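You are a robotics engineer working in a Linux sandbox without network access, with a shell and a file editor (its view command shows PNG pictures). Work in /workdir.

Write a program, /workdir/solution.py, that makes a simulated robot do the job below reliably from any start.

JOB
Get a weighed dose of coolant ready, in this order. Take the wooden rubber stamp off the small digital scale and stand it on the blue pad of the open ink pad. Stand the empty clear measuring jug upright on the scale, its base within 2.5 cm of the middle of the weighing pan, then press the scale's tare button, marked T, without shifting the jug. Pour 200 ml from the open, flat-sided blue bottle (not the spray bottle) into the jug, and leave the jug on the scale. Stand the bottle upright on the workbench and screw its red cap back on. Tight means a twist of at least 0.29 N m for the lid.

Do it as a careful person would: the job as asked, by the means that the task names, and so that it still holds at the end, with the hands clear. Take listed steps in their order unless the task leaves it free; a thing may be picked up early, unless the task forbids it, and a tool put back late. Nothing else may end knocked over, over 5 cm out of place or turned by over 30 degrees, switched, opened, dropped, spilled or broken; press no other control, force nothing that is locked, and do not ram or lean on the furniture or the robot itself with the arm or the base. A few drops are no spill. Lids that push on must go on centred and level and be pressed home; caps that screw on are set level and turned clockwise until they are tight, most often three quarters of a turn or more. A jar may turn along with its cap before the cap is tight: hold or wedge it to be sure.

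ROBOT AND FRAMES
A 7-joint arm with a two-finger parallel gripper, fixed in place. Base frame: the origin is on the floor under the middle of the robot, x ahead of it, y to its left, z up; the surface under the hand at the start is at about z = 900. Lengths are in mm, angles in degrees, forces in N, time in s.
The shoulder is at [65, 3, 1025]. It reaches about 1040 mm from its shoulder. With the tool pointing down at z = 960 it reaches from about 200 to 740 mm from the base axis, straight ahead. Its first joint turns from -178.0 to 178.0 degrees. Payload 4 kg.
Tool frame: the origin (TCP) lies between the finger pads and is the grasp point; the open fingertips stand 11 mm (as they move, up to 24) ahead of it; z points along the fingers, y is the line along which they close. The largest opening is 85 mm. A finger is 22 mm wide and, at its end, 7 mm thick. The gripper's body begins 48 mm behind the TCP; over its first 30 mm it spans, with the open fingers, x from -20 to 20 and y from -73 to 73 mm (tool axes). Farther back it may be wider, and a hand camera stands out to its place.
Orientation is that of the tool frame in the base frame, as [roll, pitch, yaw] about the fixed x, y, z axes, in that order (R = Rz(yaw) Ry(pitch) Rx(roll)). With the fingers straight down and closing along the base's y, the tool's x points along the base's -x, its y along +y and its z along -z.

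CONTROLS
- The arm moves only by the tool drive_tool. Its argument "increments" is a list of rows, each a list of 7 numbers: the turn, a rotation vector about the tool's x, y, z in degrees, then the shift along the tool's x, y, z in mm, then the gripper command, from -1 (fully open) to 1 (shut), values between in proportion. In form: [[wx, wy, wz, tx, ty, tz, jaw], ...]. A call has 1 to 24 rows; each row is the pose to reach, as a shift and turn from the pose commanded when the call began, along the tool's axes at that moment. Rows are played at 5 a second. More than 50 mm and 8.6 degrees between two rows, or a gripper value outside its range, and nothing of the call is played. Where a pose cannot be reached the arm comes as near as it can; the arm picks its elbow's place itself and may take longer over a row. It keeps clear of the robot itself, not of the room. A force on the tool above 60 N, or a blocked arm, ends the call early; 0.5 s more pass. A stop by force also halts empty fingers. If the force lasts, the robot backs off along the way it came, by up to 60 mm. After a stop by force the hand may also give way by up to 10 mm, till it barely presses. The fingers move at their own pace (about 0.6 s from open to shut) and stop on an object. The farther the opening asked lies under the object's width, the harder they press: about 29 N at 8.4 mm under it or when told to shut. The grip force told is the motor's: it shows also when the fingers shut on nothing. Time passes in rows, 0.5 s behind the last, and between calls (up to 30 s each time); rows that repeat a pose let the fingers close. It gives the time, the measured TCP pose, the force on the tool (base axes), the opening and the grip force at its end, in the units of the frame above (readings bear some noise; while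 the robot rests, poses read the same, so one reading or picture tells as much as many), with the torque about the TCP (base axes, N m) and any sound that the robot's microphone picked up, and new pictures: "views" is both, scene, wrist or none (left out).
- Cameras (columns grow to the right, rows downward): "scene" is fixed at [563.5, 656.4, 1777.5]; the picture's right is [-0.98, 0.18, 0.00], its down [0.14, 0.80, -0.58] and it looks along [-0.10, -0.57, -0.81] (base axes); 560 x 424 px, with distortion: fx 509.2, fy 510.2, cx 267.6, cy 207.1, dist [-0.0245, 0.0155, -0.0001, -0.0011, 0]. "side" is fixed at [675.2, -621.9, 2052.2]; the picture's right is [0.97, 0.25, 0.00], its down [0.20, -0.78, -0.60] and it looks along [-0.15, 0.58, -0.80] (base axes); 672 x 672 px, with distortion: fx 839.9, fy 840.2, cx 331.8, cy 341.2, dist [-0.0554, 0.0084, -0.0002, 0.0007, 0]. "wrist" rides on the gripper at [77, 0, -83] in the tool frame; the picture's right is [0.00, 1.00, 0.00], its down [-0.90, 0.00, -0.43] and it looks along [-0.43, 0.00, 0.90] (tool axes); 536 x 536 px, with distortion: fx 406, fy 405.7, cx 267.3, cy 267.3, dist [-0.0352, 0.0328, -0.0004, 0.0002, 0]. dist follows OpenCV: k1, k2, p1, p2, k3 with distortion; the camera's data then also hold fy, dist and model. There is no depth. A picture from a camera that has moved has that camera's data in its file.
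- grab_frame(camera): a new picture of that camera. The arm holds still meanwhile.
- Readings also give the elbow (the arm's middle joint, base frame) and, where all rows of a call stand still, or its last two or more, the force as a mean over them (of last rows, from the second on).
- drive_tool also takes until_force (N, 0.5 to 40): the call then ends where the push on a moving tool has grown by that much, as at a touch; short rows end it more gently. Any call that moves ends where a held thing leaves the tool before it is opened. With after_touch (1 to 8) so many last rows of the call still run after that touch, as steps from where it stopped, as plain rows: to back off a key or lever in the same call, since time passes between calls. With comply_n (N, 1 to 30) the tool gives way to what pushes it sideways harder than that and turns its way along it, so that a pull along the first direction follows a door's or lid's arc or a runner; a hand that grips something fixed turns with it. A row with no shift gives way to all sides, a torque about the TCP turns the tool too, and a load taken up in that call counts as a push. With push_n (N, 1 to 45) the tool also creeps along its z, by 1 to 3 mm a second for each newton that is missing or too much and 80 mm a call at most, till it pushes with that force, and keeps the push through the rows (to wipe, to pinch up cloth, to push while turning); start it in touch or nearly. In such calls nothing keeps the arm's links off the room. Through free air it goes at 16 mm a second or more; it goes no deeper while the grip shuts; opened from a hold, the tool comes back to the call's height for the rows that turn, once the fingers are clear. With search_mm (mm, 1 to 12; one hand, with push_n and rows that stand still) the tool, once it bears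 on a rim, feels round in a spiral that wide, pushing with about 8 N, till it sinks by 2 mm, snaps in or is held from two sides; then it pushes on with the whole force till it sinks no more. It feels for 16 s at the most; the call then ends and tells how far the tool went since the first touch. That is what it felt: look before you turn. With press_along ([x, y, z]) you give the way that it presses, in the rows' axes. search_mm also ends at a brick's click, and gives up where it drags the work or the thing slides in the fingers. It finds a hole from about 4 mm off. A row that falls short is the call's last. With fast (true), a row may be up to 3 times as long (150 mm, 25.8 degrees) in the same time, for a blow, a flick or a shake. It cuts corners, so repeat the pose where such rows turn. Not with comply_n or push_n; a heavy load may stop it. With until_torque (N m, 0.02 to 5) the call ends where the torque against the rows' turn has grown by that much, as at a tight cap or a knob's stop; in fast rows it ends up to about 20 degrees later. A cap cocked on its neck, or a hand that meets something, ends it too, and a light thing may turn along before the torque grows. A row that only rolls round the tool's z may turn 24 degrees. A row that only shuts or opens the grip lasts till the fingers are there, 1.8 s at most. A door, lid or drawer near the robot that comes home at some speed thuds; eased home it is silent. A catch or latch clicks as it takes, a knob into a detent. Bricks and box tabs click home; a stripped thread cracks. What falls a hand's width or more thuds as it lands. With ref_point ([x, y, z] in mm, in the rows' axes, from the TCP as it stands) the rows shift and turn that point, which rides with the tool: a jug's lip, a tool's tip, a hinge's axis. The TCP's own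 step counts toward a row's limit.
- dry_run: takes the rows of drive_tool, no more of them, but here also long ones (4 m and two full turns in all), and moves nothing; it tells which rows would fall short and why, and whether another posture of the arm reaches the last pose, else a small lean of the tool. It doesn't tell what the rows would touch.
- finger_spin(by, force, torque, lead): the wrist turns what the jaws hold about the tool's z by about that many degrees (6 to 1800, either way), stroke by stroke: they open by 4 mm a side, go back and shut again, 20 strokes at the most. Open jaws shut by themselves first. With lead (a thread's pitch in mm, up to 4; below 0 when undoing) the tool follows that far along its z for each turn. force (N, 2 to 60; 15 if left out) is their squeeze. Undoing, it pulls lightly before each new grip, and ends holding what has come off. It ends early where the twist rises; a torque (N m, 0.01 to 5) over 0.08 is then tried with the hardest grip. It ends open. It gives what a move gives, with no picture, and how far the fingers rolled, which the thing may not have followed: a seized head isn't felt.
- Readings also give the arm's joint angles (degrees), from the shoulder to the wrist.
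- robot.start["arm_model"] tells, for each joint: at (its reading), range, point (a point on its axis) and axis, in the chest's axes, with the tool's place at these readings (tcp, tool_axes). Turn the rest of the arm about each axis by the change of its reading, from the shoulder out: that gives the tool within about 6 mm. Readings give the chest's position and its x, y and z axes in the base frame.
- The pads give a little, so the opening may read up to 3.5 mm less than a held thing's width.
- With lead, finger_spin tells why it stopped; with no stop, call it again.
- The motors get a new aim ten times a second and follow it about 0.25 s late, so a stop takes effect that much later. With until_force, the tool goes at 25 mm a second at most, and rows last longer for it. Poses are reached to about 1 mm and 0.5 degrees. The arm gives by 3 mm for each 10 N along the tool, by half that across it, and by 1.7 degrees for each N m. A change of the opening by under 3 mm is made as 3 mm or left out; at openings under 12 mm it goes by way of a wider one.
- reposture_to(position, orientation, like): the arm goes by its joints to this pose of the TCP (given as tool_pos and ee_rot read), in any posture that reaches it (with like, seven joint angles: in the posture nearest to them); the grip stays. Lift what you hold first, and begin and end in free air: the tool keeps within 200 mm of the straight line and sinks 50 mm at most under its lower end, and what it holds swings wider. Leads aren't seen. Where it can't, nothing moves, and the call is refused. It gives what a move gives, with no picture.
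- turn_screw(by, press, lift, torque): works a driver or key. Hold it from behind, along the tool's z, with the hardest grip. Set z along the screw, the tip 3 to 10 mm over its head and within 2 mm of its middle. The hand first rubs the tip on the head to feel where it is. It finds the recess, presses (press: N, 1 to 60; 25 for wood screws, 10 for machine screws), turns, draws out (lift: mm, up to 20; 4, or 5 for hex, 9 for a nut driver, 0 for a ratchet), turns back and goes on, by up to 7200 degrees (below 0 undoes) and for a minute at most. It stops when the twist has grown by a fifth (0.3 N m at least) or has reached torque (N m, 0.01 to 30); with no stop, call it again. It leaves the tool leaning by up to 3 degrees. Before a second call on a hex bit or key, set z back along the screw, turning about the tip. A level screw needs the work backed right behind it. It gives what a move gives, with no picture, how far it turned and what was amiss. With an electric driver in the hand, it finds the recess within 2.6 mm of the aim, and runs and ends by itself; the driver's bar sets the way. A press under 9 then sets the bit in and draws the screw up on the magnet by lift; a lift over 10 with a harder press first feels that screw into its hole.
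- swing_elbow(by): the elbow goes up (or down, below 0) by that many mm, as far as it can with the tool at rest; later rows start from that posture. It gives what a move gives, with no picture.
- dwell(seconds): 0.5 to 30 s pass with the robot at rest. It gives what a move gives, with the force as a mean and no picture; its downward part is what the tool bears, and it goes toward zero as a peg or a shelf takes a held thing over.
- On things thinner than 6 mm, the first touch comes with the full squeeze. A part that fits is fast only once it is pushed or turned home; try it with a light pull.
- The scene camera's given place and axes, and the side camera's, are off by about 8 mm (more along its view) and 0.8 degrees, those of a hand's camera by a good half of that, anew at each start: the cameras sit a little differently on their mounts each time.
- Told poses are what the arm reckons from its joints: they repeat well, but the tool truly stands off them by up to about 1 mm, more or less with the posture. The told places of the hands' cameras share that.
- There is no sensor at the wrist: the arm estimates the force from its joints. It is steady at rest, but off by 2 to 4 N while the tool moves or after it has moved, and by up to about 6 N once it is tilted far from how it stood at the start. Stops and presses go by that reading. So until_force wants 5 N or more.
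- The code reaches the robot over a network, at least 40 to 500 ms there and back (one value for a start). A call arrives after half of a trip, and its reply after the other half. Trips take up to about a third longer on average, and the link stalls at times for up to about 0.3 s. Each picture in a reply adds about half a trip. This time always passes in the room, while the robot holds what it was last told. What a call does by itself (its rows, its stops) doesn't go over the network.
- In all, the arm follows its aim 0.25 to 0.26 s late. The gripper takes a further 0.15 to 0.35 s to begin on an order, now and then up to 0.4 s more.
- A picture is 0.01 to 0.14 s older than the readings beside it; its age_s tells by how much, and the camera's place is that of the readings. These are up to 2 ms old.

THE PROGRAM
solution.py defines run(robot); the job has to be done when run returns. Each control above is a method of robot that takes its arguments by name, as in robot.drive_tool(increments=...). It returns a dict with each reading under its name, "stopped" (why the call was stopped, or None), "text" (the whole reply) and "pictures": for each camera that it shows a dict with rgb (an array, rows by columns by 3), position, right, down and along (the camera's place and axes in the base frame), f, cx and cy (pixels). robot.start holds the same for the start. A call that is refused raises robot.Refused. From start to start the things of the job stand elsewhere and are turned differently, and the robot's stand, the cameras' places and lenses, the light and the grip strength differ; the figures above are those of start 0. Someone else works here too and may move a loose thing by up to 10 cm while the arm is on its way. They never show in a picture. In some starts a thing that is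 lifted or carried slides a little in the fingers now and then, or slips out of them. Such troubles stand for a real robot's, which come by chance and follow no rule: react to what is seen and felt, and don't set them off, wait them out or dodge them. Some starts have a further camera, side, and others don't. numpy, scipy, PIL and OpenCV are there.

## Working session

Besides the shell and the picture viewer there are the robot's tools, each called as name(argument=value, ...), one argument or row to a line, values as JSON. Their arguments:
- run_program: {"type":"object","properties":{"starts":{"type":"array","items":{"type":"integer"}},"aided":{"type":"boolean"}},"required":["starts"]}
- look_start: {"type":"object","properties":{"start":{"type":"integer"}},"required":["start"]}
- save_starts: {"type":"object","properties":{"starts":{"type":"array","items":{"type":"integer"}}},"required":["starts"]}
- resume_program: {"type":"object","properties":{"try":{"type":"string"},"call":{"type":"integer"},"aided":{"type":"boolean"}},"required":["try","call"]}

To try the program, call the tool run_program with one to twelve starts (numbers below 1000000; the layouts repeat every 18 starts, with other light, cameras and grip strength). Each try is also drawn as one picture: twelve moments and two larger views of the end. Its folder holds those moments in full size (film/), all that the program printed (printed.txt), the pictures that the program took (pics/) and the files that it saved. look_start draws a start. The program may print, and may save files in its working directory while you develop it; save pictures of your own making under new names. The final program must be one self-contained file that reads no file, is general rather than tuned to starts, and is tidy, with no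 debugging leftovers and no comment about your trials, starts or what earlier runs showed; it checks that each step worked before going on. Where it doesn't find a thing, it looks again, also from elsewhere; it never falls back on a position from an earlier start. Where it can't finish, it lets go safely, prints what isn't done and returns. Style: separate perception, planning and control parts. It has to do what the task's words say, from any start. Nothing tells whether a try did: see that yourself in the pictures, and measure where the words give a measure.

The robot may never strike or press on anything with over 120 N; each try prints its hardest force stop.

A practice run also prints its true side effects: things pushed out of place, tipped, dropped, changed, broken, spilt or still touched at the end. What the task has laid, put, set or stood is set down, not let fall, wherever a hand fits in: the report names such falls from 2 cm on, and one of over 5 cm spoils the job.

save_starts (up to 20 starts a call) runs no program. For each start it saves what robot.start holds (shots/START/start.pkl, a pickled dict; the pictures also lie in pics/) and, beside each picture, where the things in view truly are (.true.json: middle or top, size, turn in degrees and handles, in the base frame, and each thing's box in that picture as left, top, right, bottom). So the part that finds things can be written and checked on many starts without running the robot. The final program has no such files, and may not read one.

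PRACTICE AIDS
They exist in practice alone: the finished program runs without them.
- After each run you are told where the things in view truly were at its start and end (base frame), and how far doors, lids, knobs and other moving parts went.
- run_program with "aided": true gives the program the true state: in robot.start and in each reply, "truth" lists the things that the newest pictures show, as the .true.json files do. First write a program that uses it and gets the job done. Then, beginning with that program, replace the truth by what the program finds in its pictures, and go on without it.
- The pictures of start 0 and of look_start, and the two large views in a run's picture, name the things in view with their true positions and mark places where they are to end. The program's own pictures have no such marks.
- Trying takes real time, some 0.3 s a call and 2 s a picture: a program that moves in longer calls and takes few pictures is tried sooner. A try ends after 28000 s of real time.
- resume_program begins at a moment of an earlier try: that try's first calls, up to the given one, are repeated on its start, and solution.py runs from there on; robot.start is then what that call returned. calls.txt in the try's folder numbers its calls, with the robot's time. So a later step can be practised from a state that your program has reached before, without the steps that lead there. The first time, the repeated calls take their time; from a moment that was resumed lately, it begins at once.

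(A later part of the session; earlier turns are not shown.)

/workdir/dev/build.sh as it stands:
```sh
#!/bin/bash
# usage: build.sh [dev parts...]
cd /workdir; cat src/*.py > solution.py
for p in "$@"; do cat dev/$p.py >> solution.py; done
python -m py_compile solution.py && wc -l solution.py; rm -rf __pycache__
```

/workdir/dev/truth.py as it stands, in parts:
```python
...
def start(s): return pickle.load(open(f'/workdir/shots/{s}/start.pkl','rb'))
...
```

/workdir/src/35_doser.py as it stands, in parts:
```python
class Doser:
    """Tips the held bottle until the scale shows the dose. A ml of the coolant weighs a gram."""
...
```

```bash
cd /workdir && grep -n "miss [0-9][0-9]" runs/030_start62/trace.txt | cut -c1-260; grep -n "REFUSED" runs/030_start*/trace.txt | cut -c1-260; awk '/pour\/go_back/{c++} c>0 && c<40' runs/030_start62/trace.txt | head -30 | cut -c1-260
```

```text
184:161 pour/go_back/repose 290.6 repost p[501.6, 116.8, 1118.2] F[-1.3, -2.0, -10.9] Mz-0.34 gap 57.2/29.8 q[112, -42, 121, 112, -56, 62, 127]  miss 74
runs/030_start62/trace.txt:3:REFUSED reposture_to it found no way there; nothing moved [ 60.   5.   0.  31.   0. 112.   0.]
runs/030_start62/trace.txt:34:REFUSED reposture_to it found no way there; nothing moved [ 60.   5.   0.  31.   0. 112.   0.]
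runs/030_start62/trace.txt:274:REFUSED reposture_to it found no way there; nothing moved [ 60.   5.   0.  31.   0. 112.   0.]
runs/030_start63/trace.txt:15:REFUSED reposture_to it found no way there; nothing moved [ 77.   1.   0.  66. -12.  95.  30.]
runs/030_start63/trace.txt:178:REFUSED reposture_to it found no way there; nothing moved [ 88.  14.  -4.  83.  15.  88. -13.]
runs/030_start64/trace.txt:15:REFUSED reposture_to it found no way there; nothing moved [ 79.  11.   0.  54. -11.  96.  27.]
runs/030_start66/trace.txt:13:REFUSED reposture_to it found no way there; nothing moved [ 60.   5.   0.  31.   0. 112.   0.]
runs/030_start66/trace.txt:115:REFUSED reposture_to it found no way there; nothing moved [ -52.  -13. -106.  117.   53.   62. -115.]
runs/030_start66/trace.txt:250:REFUSED reposture_to it found no way there; nothing moved [ 60.   5.   0.  31.   0. 112.   0.]
159 pour/go_back/swing_to/glide/drive 276.3 drive_ p[558.6, 27.5, 1111.9] F[-0.1, -2.4, -11.5] Mz0.31 gap 57.2/29.4 q[33, 7, 2, 114, 71, 51, -114] 
160 pour/go_back/repose 281.4 repost p[476.9, 24.2, 1234.4] F[-2.3, -2.2, -11.1] Mz0.26 gap 57.2/29.9 q[73, -39, 38, 113, 46, 46, -30]  miss 2
161 pour/go_back/repose 290.6 repost p[501.6, 116.8, 1118.2] F[-1.3, -2.0, -10.9] Mz-0.34 gap 57.2/29.8 q[112, -42, 121, 112, -56, 62, 127]  miss 74
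162 recover/wait 291.8 dwell p[501.6, 116.9, 1118.2] F[-1.4, -2.1, -11.0] Mz-0.35 gap 57.2/29.5 q[112, -42, 121, 112, -56, 62, 127] 
163 recover/go_back/lower/move/drive 293.2 drive_ p[502.0, 115.3, 1055.1] F[-2.5, -2.1, -8.8] Mz-0.31 gap 57.2/30.1 q[114, -49, 124, 117, -57, 55, 137] 
164 recover/go_back/lower/feel/drive 298.0 drive_ p[502.6, 115.8, 1008.3] F[0.0, -2.2, -7.5] Mz0.04 gap 57.2/30.2 q[116, -56, 127, 118, -55, 51, 142] ["stopped in row 21: the force on the tool changed by as much as was asked; the commanded pose now lies on the
165 recover/go_back/release/grip/hold_still 299.5 drive_ p[502.6, 116.3, 1008.8] F[-0.6, -2.4, -2.2] Mz-0.07 gap 85.2/0.1 q[116, -55, 126, 118, -55, 51, 142] 
166 recover/go_back/move/drive 300.5 drive_ p[498.4, 101.4, 1013.5] F[-0.8, -1.3, -2.1] Mz-0.16 gap 85.2/0.1 q[114, -55, 127, 116, -52, 54, 140] 
167 recover/go_back/move/drive 302.0 drive_ p[495.4, 91.4, 1115.6] F[-1.0, -2.5, -3.6] Mz-0.24 gap 85.2/0.0 q[110, -40, 122, 111, -53, 65, 125] 
168 recover/go_back/move/drive 303.6 drive_ p[487.8, 62.4, 1189.8] F[-0.6, -2.0, -4.9] Mz0.1 gap 85.2/0.1 q[108, -21, 122, 91, -40, 81, 99] 
169 locate/visit/travel/follow/repose 306.4 repost p[441.4, 72.4, 1275.4] F[-1.3, -0.1, -4.1] Mz-0.08 gap 85.2/0.1 q[78, -14, 81, 80, -26, 87, 66]  miss 1
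170 locate/visit/travel/follow/repose 308.9 repost p[425.8, 97.4, 1309.5] F[-1.7, -2.3, -2.3] Mz0.14 gap 85.2/0.0 q[48, -6, 41, 69, -13, 93, 33]  miss 1
171 locate/visit/travel/follow/repose 311.6 repost p[443.0, 111.9, 1320.5] F[-1.3, -1.5, -2.6] Mz0.24 gap 85.2/0.1 q[16, 2, -1, 57, 0, 99, 0]  miss 1
172 locate/look       picture wrist
## locate bottle moved 1 error [-1.7 -0.8  0. ] tilt 0
173 put_cap_on/take/come_up/grip/hold_still 313.7 drive_ p[442.2, 111.2, 1320.3] F[-0.5, -1.4, -2.3] Mz0.24 gap 58.0/0.3 q[16, 2, 0, 57, 0, 99, 0] 
174 put_cap_on/take/come_up/travel/follow/repose 318.1 repost p[359.6, 106.6, 1039.1] F[-1.0, -0.9, -1.1] Mz0.07 gap 58.0/0.0 q[18, 3, -2, 105, 0, 72, -69]  miss 2
175 put_cap_on/take/come_up/confirm/look       picture wrist
## confirm {'cap': 0.9} 
176 put_cap_on/take/come_up/advance/move/drive 319.6 drive_ p[360.0, 106.1, 973.5] F[-0.1, -0.5, -1.6] Mz0.25 gap 58.0/0.1 q[18, 7, -2, 114, 0, 59, -70] 
177 put_cap_on/take/come_up/confirm/look       picture wrist
## confirm {'cap': 0.9} 
178 put_cap_on/take/feel/drive 322.3 drive_ p[360.9, 106.3, 928.8] F[-0.9, -0.2, -0.9] Mz0.24 gap 58.0/0.1 q[18, 10, -2, 119, 0, 50, -70] 
179 put_cap_on/take/grip/hold_still 324.0 drive_ p[360.6, 106.2, 929.2] F[-0.8, -0.3, -1.9] Mz0.25 gap 39.3/30.1 q[18, 10, -2, 119, 0, 50, -70] 
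180 put_cap_on/take/move/drive 325.8 drive_ p[360.4, 106.0, 1039.3] F[1.2, -1.3, -1.5] Mz-0.08 gap 39.3/30.2 q[18, 3, -2, 105, 0, 72, -69] 
181 put_cap_on/travel/follow/repose 329.0 repost p[425.3, 46.1, 1219.5] F[-0.3, -0.4, -1.6] Mz-0.03 gap 39.3/29.9 q[25, 12, -7, 69, 31, 109, -25]  miss 0
182 put_cap_on/travel/follow/repose 335.8 repost p[318.8, 219.7, 1246.8] F[0.5, -2.2, 0.1] Mz0.05 gap 39.3/29.2 q[27, 10, -17, 59, 2, 115, 94]  miss 4
183 put_cap_on/travel/follow/repose 339.8 repost p[500.4, 129.8, 1180.7] F[-0.4, 0.4, -0.9] Mz0.01 gap 39.3/30.1 q[3, 23, -25, 54, 10, 104, 158]  miss 1
184 put_cap_on/confirm/look       picture wrist
## confirm {'bottle': 0.7} 
```

View /workdir/runs/030_start2011/film.png

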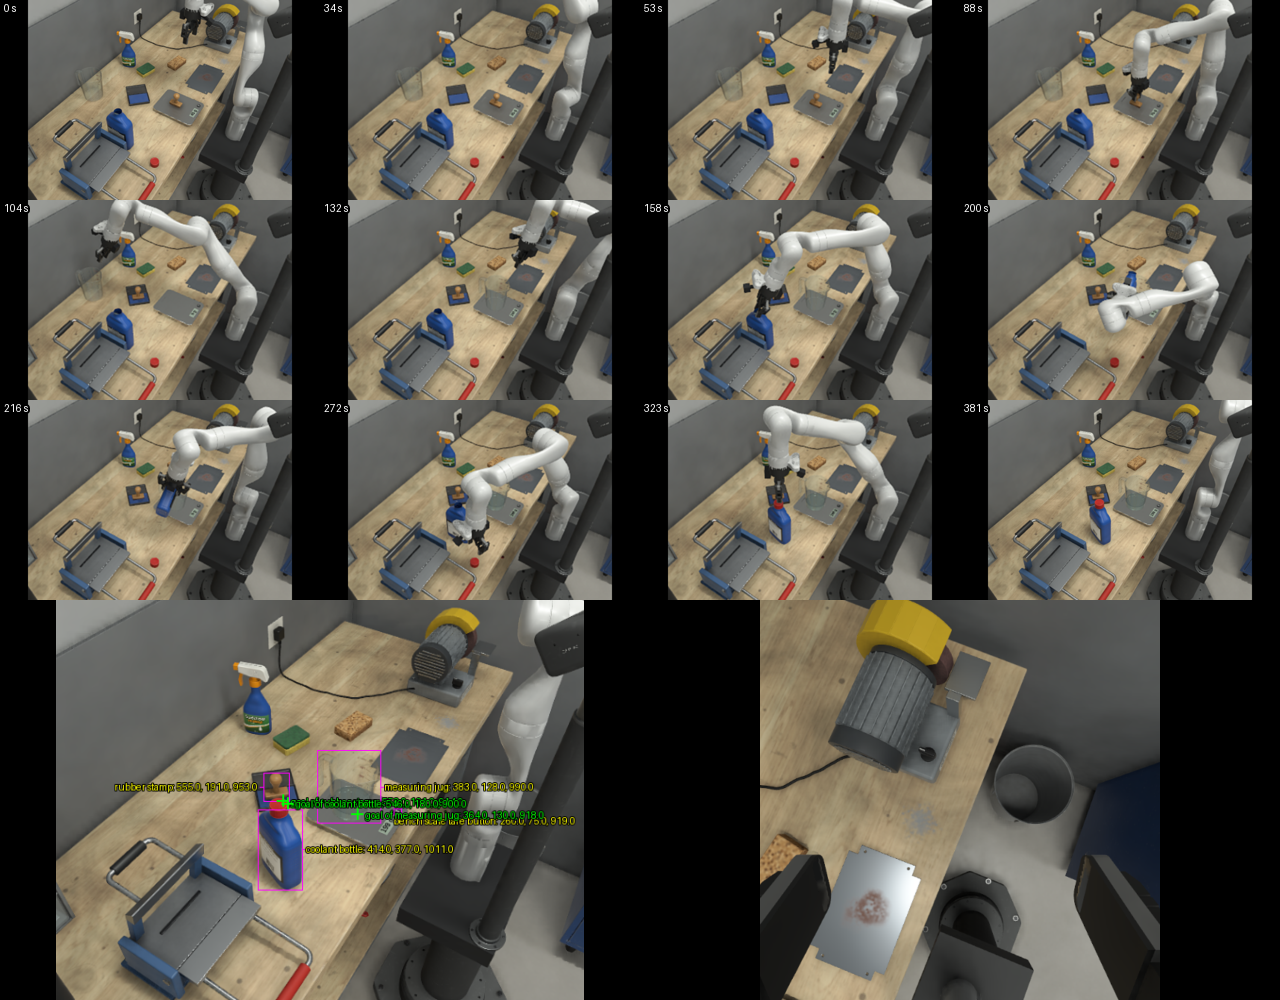

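```bash
cd /workdir && cat > dev/glare.py <<'EOF'

# ---------------------------------------------------------------- dev: the display can't be read beyond a tilt
_old_read_at = Doser._read_at
def _blind(self, tilt):
    limit = 66 if round(REC.start['tool_pos'][0] * 10) % 2 else 74
    real = self.weigh
    if tilt > limit: self.weigh = lambda likely: None
    try: return _old_read_at(self, tilt)
    finally: self.weigh = real
Doser._read_at = _blind
EOF
dev/build.sh rec watch glare
```

```text
2034 solution.py
```

run_program(
  starts=[67,68],
  aided=true,
)

```text
start 67: the program ran to its end; ended at 529 s after 322 calls; force stops 0; side effects: none; picture: runs/031_start67/film.png
truly, at the start (base frame, mm): rubber stamp middle [364.0, 130.0, 957.0], turned 0.0 degrees; ink top [553.0, 191.0, 914.0], turned -136.0 degrees; measuring jug middle [791.0, 291.0, 972.0], turned 0.0 degrees; bench scale pan top [364.0, 130.0, 918.0], turned -90.0 degrees; bench scale tare button middle [260.0, 75.0, 919.0], slid to -0.0 (shut 0.0, open 2.0); coolant bottle middle [467.0, 454.0, 1011.0], turned -2.0 degrees; workbench top top [546.0, 180.0, 900.0], turned -90.0 degrees; lid middle [280.0, 470.0, 911.0], turned 0.0 degrees; folder bending handle middle [327.0, 620.0, 962.0], turned to -0.0 degrees (shut 0.0, open 100.0)
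truly, at the end (base frame, mm): rubber stamp middle [555.0, 190.0, 953.0], turned 46.0 degrees; ink top [553.0, 191.0, 914.0], turned -136.0 degrees; measuring jug middle [380.0, 127.0, 990.0], turned -6.0 degrees; bench scale pan top [364.0, 130.0, 918.0], turned -90.0 degrees; bench scale tare button middle [260.0, 75.0, 919.0], slid to -0.0 (shut 0.0, open 2.0); coolant bottle middle [405.0, 377.0, 1011.0], turned -22.0 degrees; workbench top top [546.0, 180.0, 900.0], turned -90.0 degrees
truly, parts that move: bench scale tare button slides from 0 (shut) to 2 (open) mm: -0 at the start, -0 to 1.5 on the way, -0 at the end; folder bending handle turns from 0 (shut) to 100 (open) degrees: -0 at the start, -0 to -0 on the way, -0 at the end; degreaser bottle trigger turns from 0 (shut) to 20 (open) degrees: -0 at the start, -0 to -0 on the way, -0 at the end; folder clamp turns from 0 (shut) to 80 (open) degrees: 80 at the start, 80 to 80 on the way, 80 at the end
    54 survey {'scale': 1.0, 'pad': 0.4, 'stamp': 0.4, 'bottle': 0.5, 'cap': 0.1, 'jug': 1.5, 'folder': [-134.0, 493.0], 'spray': [402.0, -156.0]} mount [ 2.2 -0.6  2.5]
    368 squeeze 31.9 onset 66.0(65)=5* last 195***** 202***** 212***** 212**** 212*** 212*** 212*** fallbacks 27 of 38
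The scale shows 212 g.
Setback: not where it was: the bottle.
    399 locate bottle moved 12 error [-0.1 -0.1  0. ] tilt 0
    510 dabs 1 turns 257-(257) 257-(0) 262+(4) 262+(9) 262+(4)
calls 323 pictures 176 clock 528.9 real 2841 cpu 51

start 68: the program ran to its end; ended at 500 s after 257 calls; force stops 0; side effects: none; picture: runs/031_start68/film.png
truly, at the start (base frame, mm): rubber stamp middle [364.0, -470.0, 957.0], turned 0.0 degrees; ink top [536.0, -415.0, 914.0], turned -172.0 degrees; measuring jug middle [627.0, -237.0, 972.0], turned 0.0 degrees; bench scale pan top [364.0, -470.0, 918.0], turned -90.0 degrees; bench scale tare button middle [260.0, -525.0, 919.0], slid to -0.0 (shut 0.0, open 2.0); coolant bottle middle [426.0, -268.0, 1011.0], turned 150.0 degrees; workbench top top [546.0, -420.0, 900.0], turned -90.0 degrees; lid middle [280.0, -130.0, 911.0], turned 0.0 degrees; bench scale middle [346.0, -470.0, 909.0], turned -90.0 degrees
truly, at the end (base frame, mm): rubber stamp middle [538.0, -414.0, 953.0], turned 8.0 degrees; ink top [536.0, -415.0, 914.0], turned -172.0 degrees; measuring jug middle [379.0, -466.0, 990.0], turned 3.0 degrees; bench scale pan top [364.0, -470.0, 918.0], turned -90.0 degrees; bench scale tare button middle [260.0, -525.0, 919.0], slid to -0.0 (shut 0.0, open 2.0); coolant bottle middle [428.0, -265.0, 1011.0], turned 176.0 degrees; workbench top top [546.0, -420.0, 900.0], turned -90.0 degrees; press lever middle [351.0, 315.0, 1243.0], turned to -0.0 degrees (shut 0.0, open 80.0); press ram middle [316.0, 360.0, 1127.0], slid to 0.0 (shut 0.0, open 69.0); marking die middle [316.0, 360.0, 1020.0], slid to -0.0 (shut 0.0, open 12.0)
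truly, parts that move: bench scale tare button slides from 0 (shut) to 2 (open) mm: -0 at the start, -0 to 1.6 on the way, -0 at the end; folder clamp turns from 0 (shut) to 80 (open) degrees: 80 at the start, 80 to 80 on the way, 80 at the end; press lever turns from 0 (shut) to 80 (open) degrees: -0 at the start, -0 to -0 on the way, -0 at the end; press ram slides from 0 (shut) to 69 (open) mm: 0 at the start, 0 to 0 on the way, 0 at the end; marking die slides from 0 (shut) to 12 (open) mm: -0 at the start, -0 to -0 on the way, -0 at the end; folder bending handle turns from 0 (shut) to 100 (open) degrees: -0 at the start, -0 to -0 on the way, -0 at the end; top right parts cabinet drawer slides from 0 (shut) to 125 (open) mm: 0 at the start, 0 to 0 on the way, 0 at the end; middle right parts cabinet drawer slides from 0 (shut) to 125 (open) mm: 0 at the start, 0 to 0 on the way, 0 at the end
    57 survey {'scale': 1.6, 'pad': 2.3, 'stamp': 1.9, 'bottle': 2.1, 'cap': 2.1, 'jug': 2.2, 'folder': [-137.0, 491.0]} mount [-2.7 -0.4  1.8]
    330 squeeze 30.8 onset 66.0(65)=7* last 176*** 192*** 203*** 203** 203* 203* 203* fallbacks 20 of 31
The scale shows 203 g.
    476 dabs 3 turns 254-(260) 260+(4) 261+(3) 261+(3)
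calls 257 pictures 124 clock 499.0 real 2356 cpu 44
```

```bash
cd /workdir && grep "^## [0-9]" runs/031_start6[78]/trace.txt | cut -c1-1200; echo; grep "^## [0-9]" runs/030_start63/trace.txt | cut -c1-1200; grep -n "pour/" runs/031_start67/trace.txt | grep -v picture | awk 'NR<14 || NR%12==0' | cut -c1-200; grep -n "pour/go_back" runs/031_start67/trace.txt | cut -c1-200
```

```text
runs/031_start67/trace.txt:## 8.7:50.0(49)=0 9.6:51.5(51)=0 10.6:53.0(52)=0 11.5:54.5(54)=0 12.4:56.0(55)=0 13.3:57.5(57)=0 14.3:59.0(58)=0 15.2:60.5(60)=0 16.1:62.0(61)=0 17.0:63.5(63)=0 17.9:65.0(64)=0 19.8:61.5(61)=0* 22.3:63.0(62)=0* 24.8:64.5(64)=0* 27.2:66.0(65)=5* 30.6:61.7(61)=16** 34.5:62.4(62)=24** 38.4:63.1(62)=35** 42.2:63.8(63)=42** 46.6:65.3(61)=42** 51.6:61.8(58)=51*** 57.3:63.3(59)=66*** 63.1:64.0(60)=81*** 68.7:64.7(60)=99*** 74.2:65.4(58)=114*** 81.0:61.1(54)=114**** 88.1:62.6(55)=120**** 95.6:64.0(57)=135**** 2.7:65.0(58)=152**** 10.0:65.7(59)=172**** 18.7:61.1(54)=184***** 27.3:61.3(54)=195***** 36.2:61.5(54)=202***** 45.0:61.7(54)=212***** 52.4:61.7(54)=212**** 57.7:61.7(54)=212*** 63.0:61.7(54)=212*** 68.5:61.7(54)=212***
runs/031_start68/trace.txt:## 24.8:50.0(50)=0 26.0:51.5(51)=0 27.3:53.0(53)=0 28.4:54.5(54)=0 29.6:56.0(56)=0 30.8:57.5(57)=0 32.2:59.0(59)=0 33.4:60.5(60)=0 34.6:62.0(61)=0 35.7:63.5(63)=0 36.9:65.0(64)=0 39.4:61.5(61)=0* 42.4:63.0(62)=0* 45.3:64.5(64)=0* 48.2:66.0(65)=7* 52.5:61.7(61)=19** 57.2:62.4(62)=27** 62.1:63.9(63)=41** 66.7:64.6(64)=57** 71.4:65.3(64)=74** 77.4:61.0(60)=85*** 84.0:62.5(62)=115*** 90.7:63.2(62)=142*** 97.3:63.9(63)=159*** 3.9:64.5(63)=176*** 10.5:64.8(63)=192*** 17.0:64.8(64)=203*** 21.7:64.8(64)=203** 24.4:64.8(63)=203* 27.1:64.8(64)=203* 29.8:64.8(64)=203*

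## 6.2:50.0(50)=0 7.3:51.5(51)=0 8.3:53.0(53)=0 9.4:54.5(54)=0 10.4:56.0(56)=0 11.4:57.5(57)=0 12.5:59.0(59)=0 13.6:60.5(60)=0 14.6:62.0(61)=0 15.8:63.5(63)=0 16.9:65.0(65)=0 17.9:66.5(66)=0 19.0:68.0(68)=0 20.0:69.5(69)=0 21.1:71.0(71)=0 22.1:72.5(72)=12 23.2:73.2(72)=33 24.3:73.9(74)=45 25.3:74.6(74)=63 26.4:75.3(75)=75 27.4:76.0(76)=93 28.5:76.7(76)=111 29.6:77.1(77)=124 30.6:77.7(77)=141 31.7:77.7(77)=151 32.8:78.0(78)=159 33.9:78.3(78)=172 35.0:78.3(78)=179 36.0:78.3(78)=185 37.1:78.3(78)=189 38.2:78.3(78)=192 39.2:78.3(78)=195 40.3:78.3(78)=197 41.4:78.5(78)=198 42.4:78.6(78)=198 43.5:78.8(78)=201 44.6:78.8(78)=201 45.6:79.0(78)=196 46.7:79.2(79)=199 48.1:74.2(73)=204 49.4:69.2(68)=204 50.4:69.2(69)=204 51.5:69.2(68)=204
83:70 pour/restand/transfer/take/come_up/grip/hold_still 149.5 drive_ p[256.9, 68.4, 1111.2] F[-0.2, -1.4, 0.1] Mz-0.01 gap 65.1/0.0 q[16, -16, -1, 107, -2, 87, -43] 
84:71 pour/restand/transfer/take/come_up/travel/follow/repose 152.5 repost p[431.5, 422.2, 1222.9] F[0.2, -0.5, -0.6] Mz0.01 gap 65.1/0.0 q[49, 19, -2, 56, 4, 82, -9]  miss 2
87:73 pour/restand/transfer/take/come_up/advance/move/drive 154.2 drive_ p[452.1, 440.0, 1163.2] F[-0.6, -0.5, 0.7] Mz0.15 gap 65.1/0.1 q[49, 21, -2, 64, 4, 71, -8] 
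90:75 pour/restand/transfer/take/feel/drive 156.9 drive_ p[464.2, 451.1, 1122.5] F[-1.6, -0.2, 2.7] Mz-0.07 gap 65.1/0.0 q[48, 23, -2, 68, 4, 64, -8] 
91:76 pour/restand/transfer/take/grip/hold_still 158.4 drive_ p[463.5, 450.6, 1124.5] F[-3.2, -0.6, 2.7] Mz-0.08 gap 33.2/31.6 q[48, 23, -2, 68, 4, 65, -8] 
92:77 pour/restand/transfer/take/move/drive 159.4 drive_ p[464.5, 451.4, 1125.5] F[-1.3, 0.1, -7.0] Mz0.07 gap 32.7/31.9 q[48, 24, -2, 66, 4, 66, -9] 
93:78 pour/restand/transfer/advance/move/drive 160.6 drive_ p[459.6, 402.5, 1134.5] F[-0.6, 2.4, -9.3] Mz-0.14 gap 32.7/31.9 q[44, 18, -2, 74, 3, 64, -5] 
94:79 pour/restand/transfer/advance/move/drive 161.8 drive_ p[460.1, 401.2, 1177.1] F[-0.6, 0.1, -9.5] Mz-0.07 gap 32.7/31.9 q[44, 18, -2, 66, 2, 72, -5] 
95:80 pour/restand/transfer/advance/move/drive 163.2 drive_ p[389.6, 376.9, 1177.7] F[1.3, 1.2, -8.2] Mz0.0 gap 32.7/31.8 q[46, 8, -4, 78, 3, 70, -6] 
96:81 pour/restand/transfer/advance/move/drive 164.2 drive_ p[390.5, 377.1, 1157.4] F[-0.9, 0.7, -8.3] Mz0.07 gap 32.7/32.1 q[46, 8, -5, 82, 3, 66, -6] 
97:82 pour/restand/transfer/lower/move/drive 165.7 drive_ p[390.2, 376.1, 1157.8] F[-0.1, 0.3, -9.9] Mz0.08 gap 32.7/31.9 q[46, 8, -5, 82, 4, 66, -6] 
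98:83 pour/restand/transfer/lower/feel/drive 169.4 drive_ p[390.0, 376.3, 1125.6] F[-0.3, 0.5, -6.9] Mz0.1 gap 32.7/32.0 q[46, 9, -5, 87, 4, 61, -7] ["stopped in row 16: the force on the tool changed 
99:84 pour/restand/transfer/release/grip/hold_still 171.8 drive_ p[390.1, 376.2, 1125.5] F[0.2, -0.4, 0.1] Mz0.09 gap 65.6/0.1 q[46, 9, -5, 87, 3, 60, -6] 
116:98 pour/follow/repose 197.5 repost p[368.8, 346.7, 1113.3] F[-0.2, -2.4, -8.7] Mz0.19 gap 57.2/31.3 q[92, 34, 14, 86, 55, 95, -134]  miss 0
134:116 pour/pour/drive 215.2 drive_ p[355.9, 247.0, 1126.7] F[0.7, -0.2, -9.5] Mz0.11 gap 57.2/32.1 q[87, 17, 40, 81, 14, 92, -134] 
146:128 pour/pour/drive 228.5 drive_ p[333.0, 248.8, 1136.9] F[1.3, -0.2, -9.3] Mz0.17 gap 57.2/31.9 q[88, 4, 36, 89, 14, 85, -130] 
158:140 pour/pour/drive 244.2 drive_ p[320.1, 245.7, 1140.3] F[0.9, 0.3, -9.8] Mz0.09 gap 57.2/31.3 q[92, -1, 37, 92, 14, 82, -128] 
170:152 pour/pour/drive 260.9 drive_ p[325.4, 246.0, 1139.2] F[0.0, 0.6, -9.3] Mz0.03 gap 57.2/31.4 q[89, 1, 35, 91, 14, 83, -128] 
182:164 pour/pour/drive 277.8 drive_ p[318.5, 244.7, 1141.9] F[0.1, 0.8, -7.7] Mz0.02 gap 57.2/32.1 q[92, -2, 37, 92, 14, 82, -127] 
194:176 pour/pour/drive 294.5 drive_ p[340.8, 249.1, 1134.7] F[-1.5, 0.4, -8.9] Mz0.04 gap 57.2/32.0 q[88, 8, 38, 86, 14, 87, -132] 
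206:188 pour/pour/drive 312.9 drive_ p[288.2, 226.8, 1151.7] F[0.7, 1.6, -7.6] Mz-0.04 gap 57.2/31.9 q[96, -16, 36, 100, 13, 77, -116] 
218:200 pour/pour/drive 330.6 drive_ p[287.2, 226.4, 1151.5] F[0.9, 0.0, -7.7] Mz0.0 gap 57.2/31.8 q[97, -17, 37, 100, 14, 77, -116] 
230:212 pour/pour/drive 347.9 drive_ p[300.5, 236.1, 1147.2] F[1.5, 0.5, -7.6] Mz0.1 gap 57.2/32.1 q[95, -10, 36, 97, 14, 79, -122] 
242:224 pour/pour/drive 363.0 drive_ p[354.0, 247.5, 1127.9] F[-1.6, -1.1, -7.0] Mz0.12 gap 57.2/31.6 q[89, 16, 42, 82, 13, 92, -133] 
256:236 pour/go_back/move/drive 387.0 drive_ p[364.2, 379.1, 1013.9] F[-0.6, -1.2, 0.0] Mz-0.01 gap 85.3/0.0 q[92, 39, 3, 119, 86, 81, -158] 
249:229 pour/go_back/swing_to/glide/drive 373.2 drive_ p[354.2, 272.9, 1112.9] F[1.2, -2.6, -8.1] Mz-0.16 gap 57.2/31.4 q[88, 42, 42, 67, 23, 111, -124] 
250:230 pour/go_back/repose 374.8 repost p[355.4, 319.7, 1117.6] F[0.7, -4.7, -8.7] Mz0.11 gap 57.2/32.3 q[92, 44, 31, 69, 38, 108, -128]  miss 0
251:231 pour/go_back/repose 376.4 repost p[369.1, 346.4, 1113.1] F[-0.9, -3.1, -9.1] Mz0.32 gap 57.2/31.9 q[91, 34, 14, 86, 55, 95, -134]  miss 0
252:232 pour/go_back/repose 378.8 repost p[379.7, 378.9, 1117.7] F[0.3, -3.0, -6.9] Mz0.26 gap 57.2/31.8 q[91, 25, 4, 116, 87, 80, -141]  miss 2
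253:233 pour/go_back/lower/move/drive 380.1 drive_ p[380.5, 380.5, 1056.0] F[-0.3, -1.7, -5.2] Mz0.21 gap 57.2/31.8 q[91, 33, 4, 118, 87, 80, -150] 
254:234 pour/go_back/lower/feel/drive 384.4 drive_ p[379.9, 380.5, 1015.4] F[-0.8, -2.5, -3.6] Mz0.26 gap 57.2/30.8 q[90, 39, 4, 119, 88, 80, -158] ["stopped in row 19: the force on the tool changed b
255:235 pour/go_back/release/grip/hold_still 386.0 drive_ p[380.3, 380.4, 1015.3] F[-1.0, -1.8, -0.8] Mz0.12 gap 85.3/0.0 q[90, 39, 4, 119, 88, 80, -157] 
256:236 pour/go_back/move/drive 387.0 drive_ p[364.2, 379.1, 1013.9] F[-0.6, -1.2, 0.0] Mz-0.01 gap 85.3/0.0 q[92, 39, 3, 119, 86, 81, -158] 
257:237 pour/go_back/move/drive 389.1 drive_ p[352.9, 380.8, 1115.1] F[-1.7, -3.3, -1.3] Mz0.26 gap 85.3/0.0 q[92, 24, 1, 115, 83, 83, -140] 
258:238 pour/go_back/move/drive 390.9 drive_ p[324.3, 380.0, 1189.9] F[0.0, -1.0, 0.1] Mz-0.09 gap 85.3/0.0 q[87, 10, -3, 95, 60, 81, -103] 
```

```bash
cd /workdir && dev/build.sh && awk 'length>120{print FILENAME": "FNR}' solution.py; python -m pyflakes solution.py 2>/dev/null; grep -n "truth\|pickle\|open(\|imwrite\|REC\|TODO\|debug" solution.py; grep -n "print(" solution.py; cp -r src tmp/src_1130; md5sum solution.py
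```

```text
1922 solution.py
1712:                print(f"While backing off: {setback}.")
1805:        print(f"The scale shows {doser.pour()} g.")
1899:                print(f"Setback: {setback}.")
1922:        print(f"Not done: {purpose}.")
2cd75865f6a4bb35431d1f569116d68d  solution.py
```

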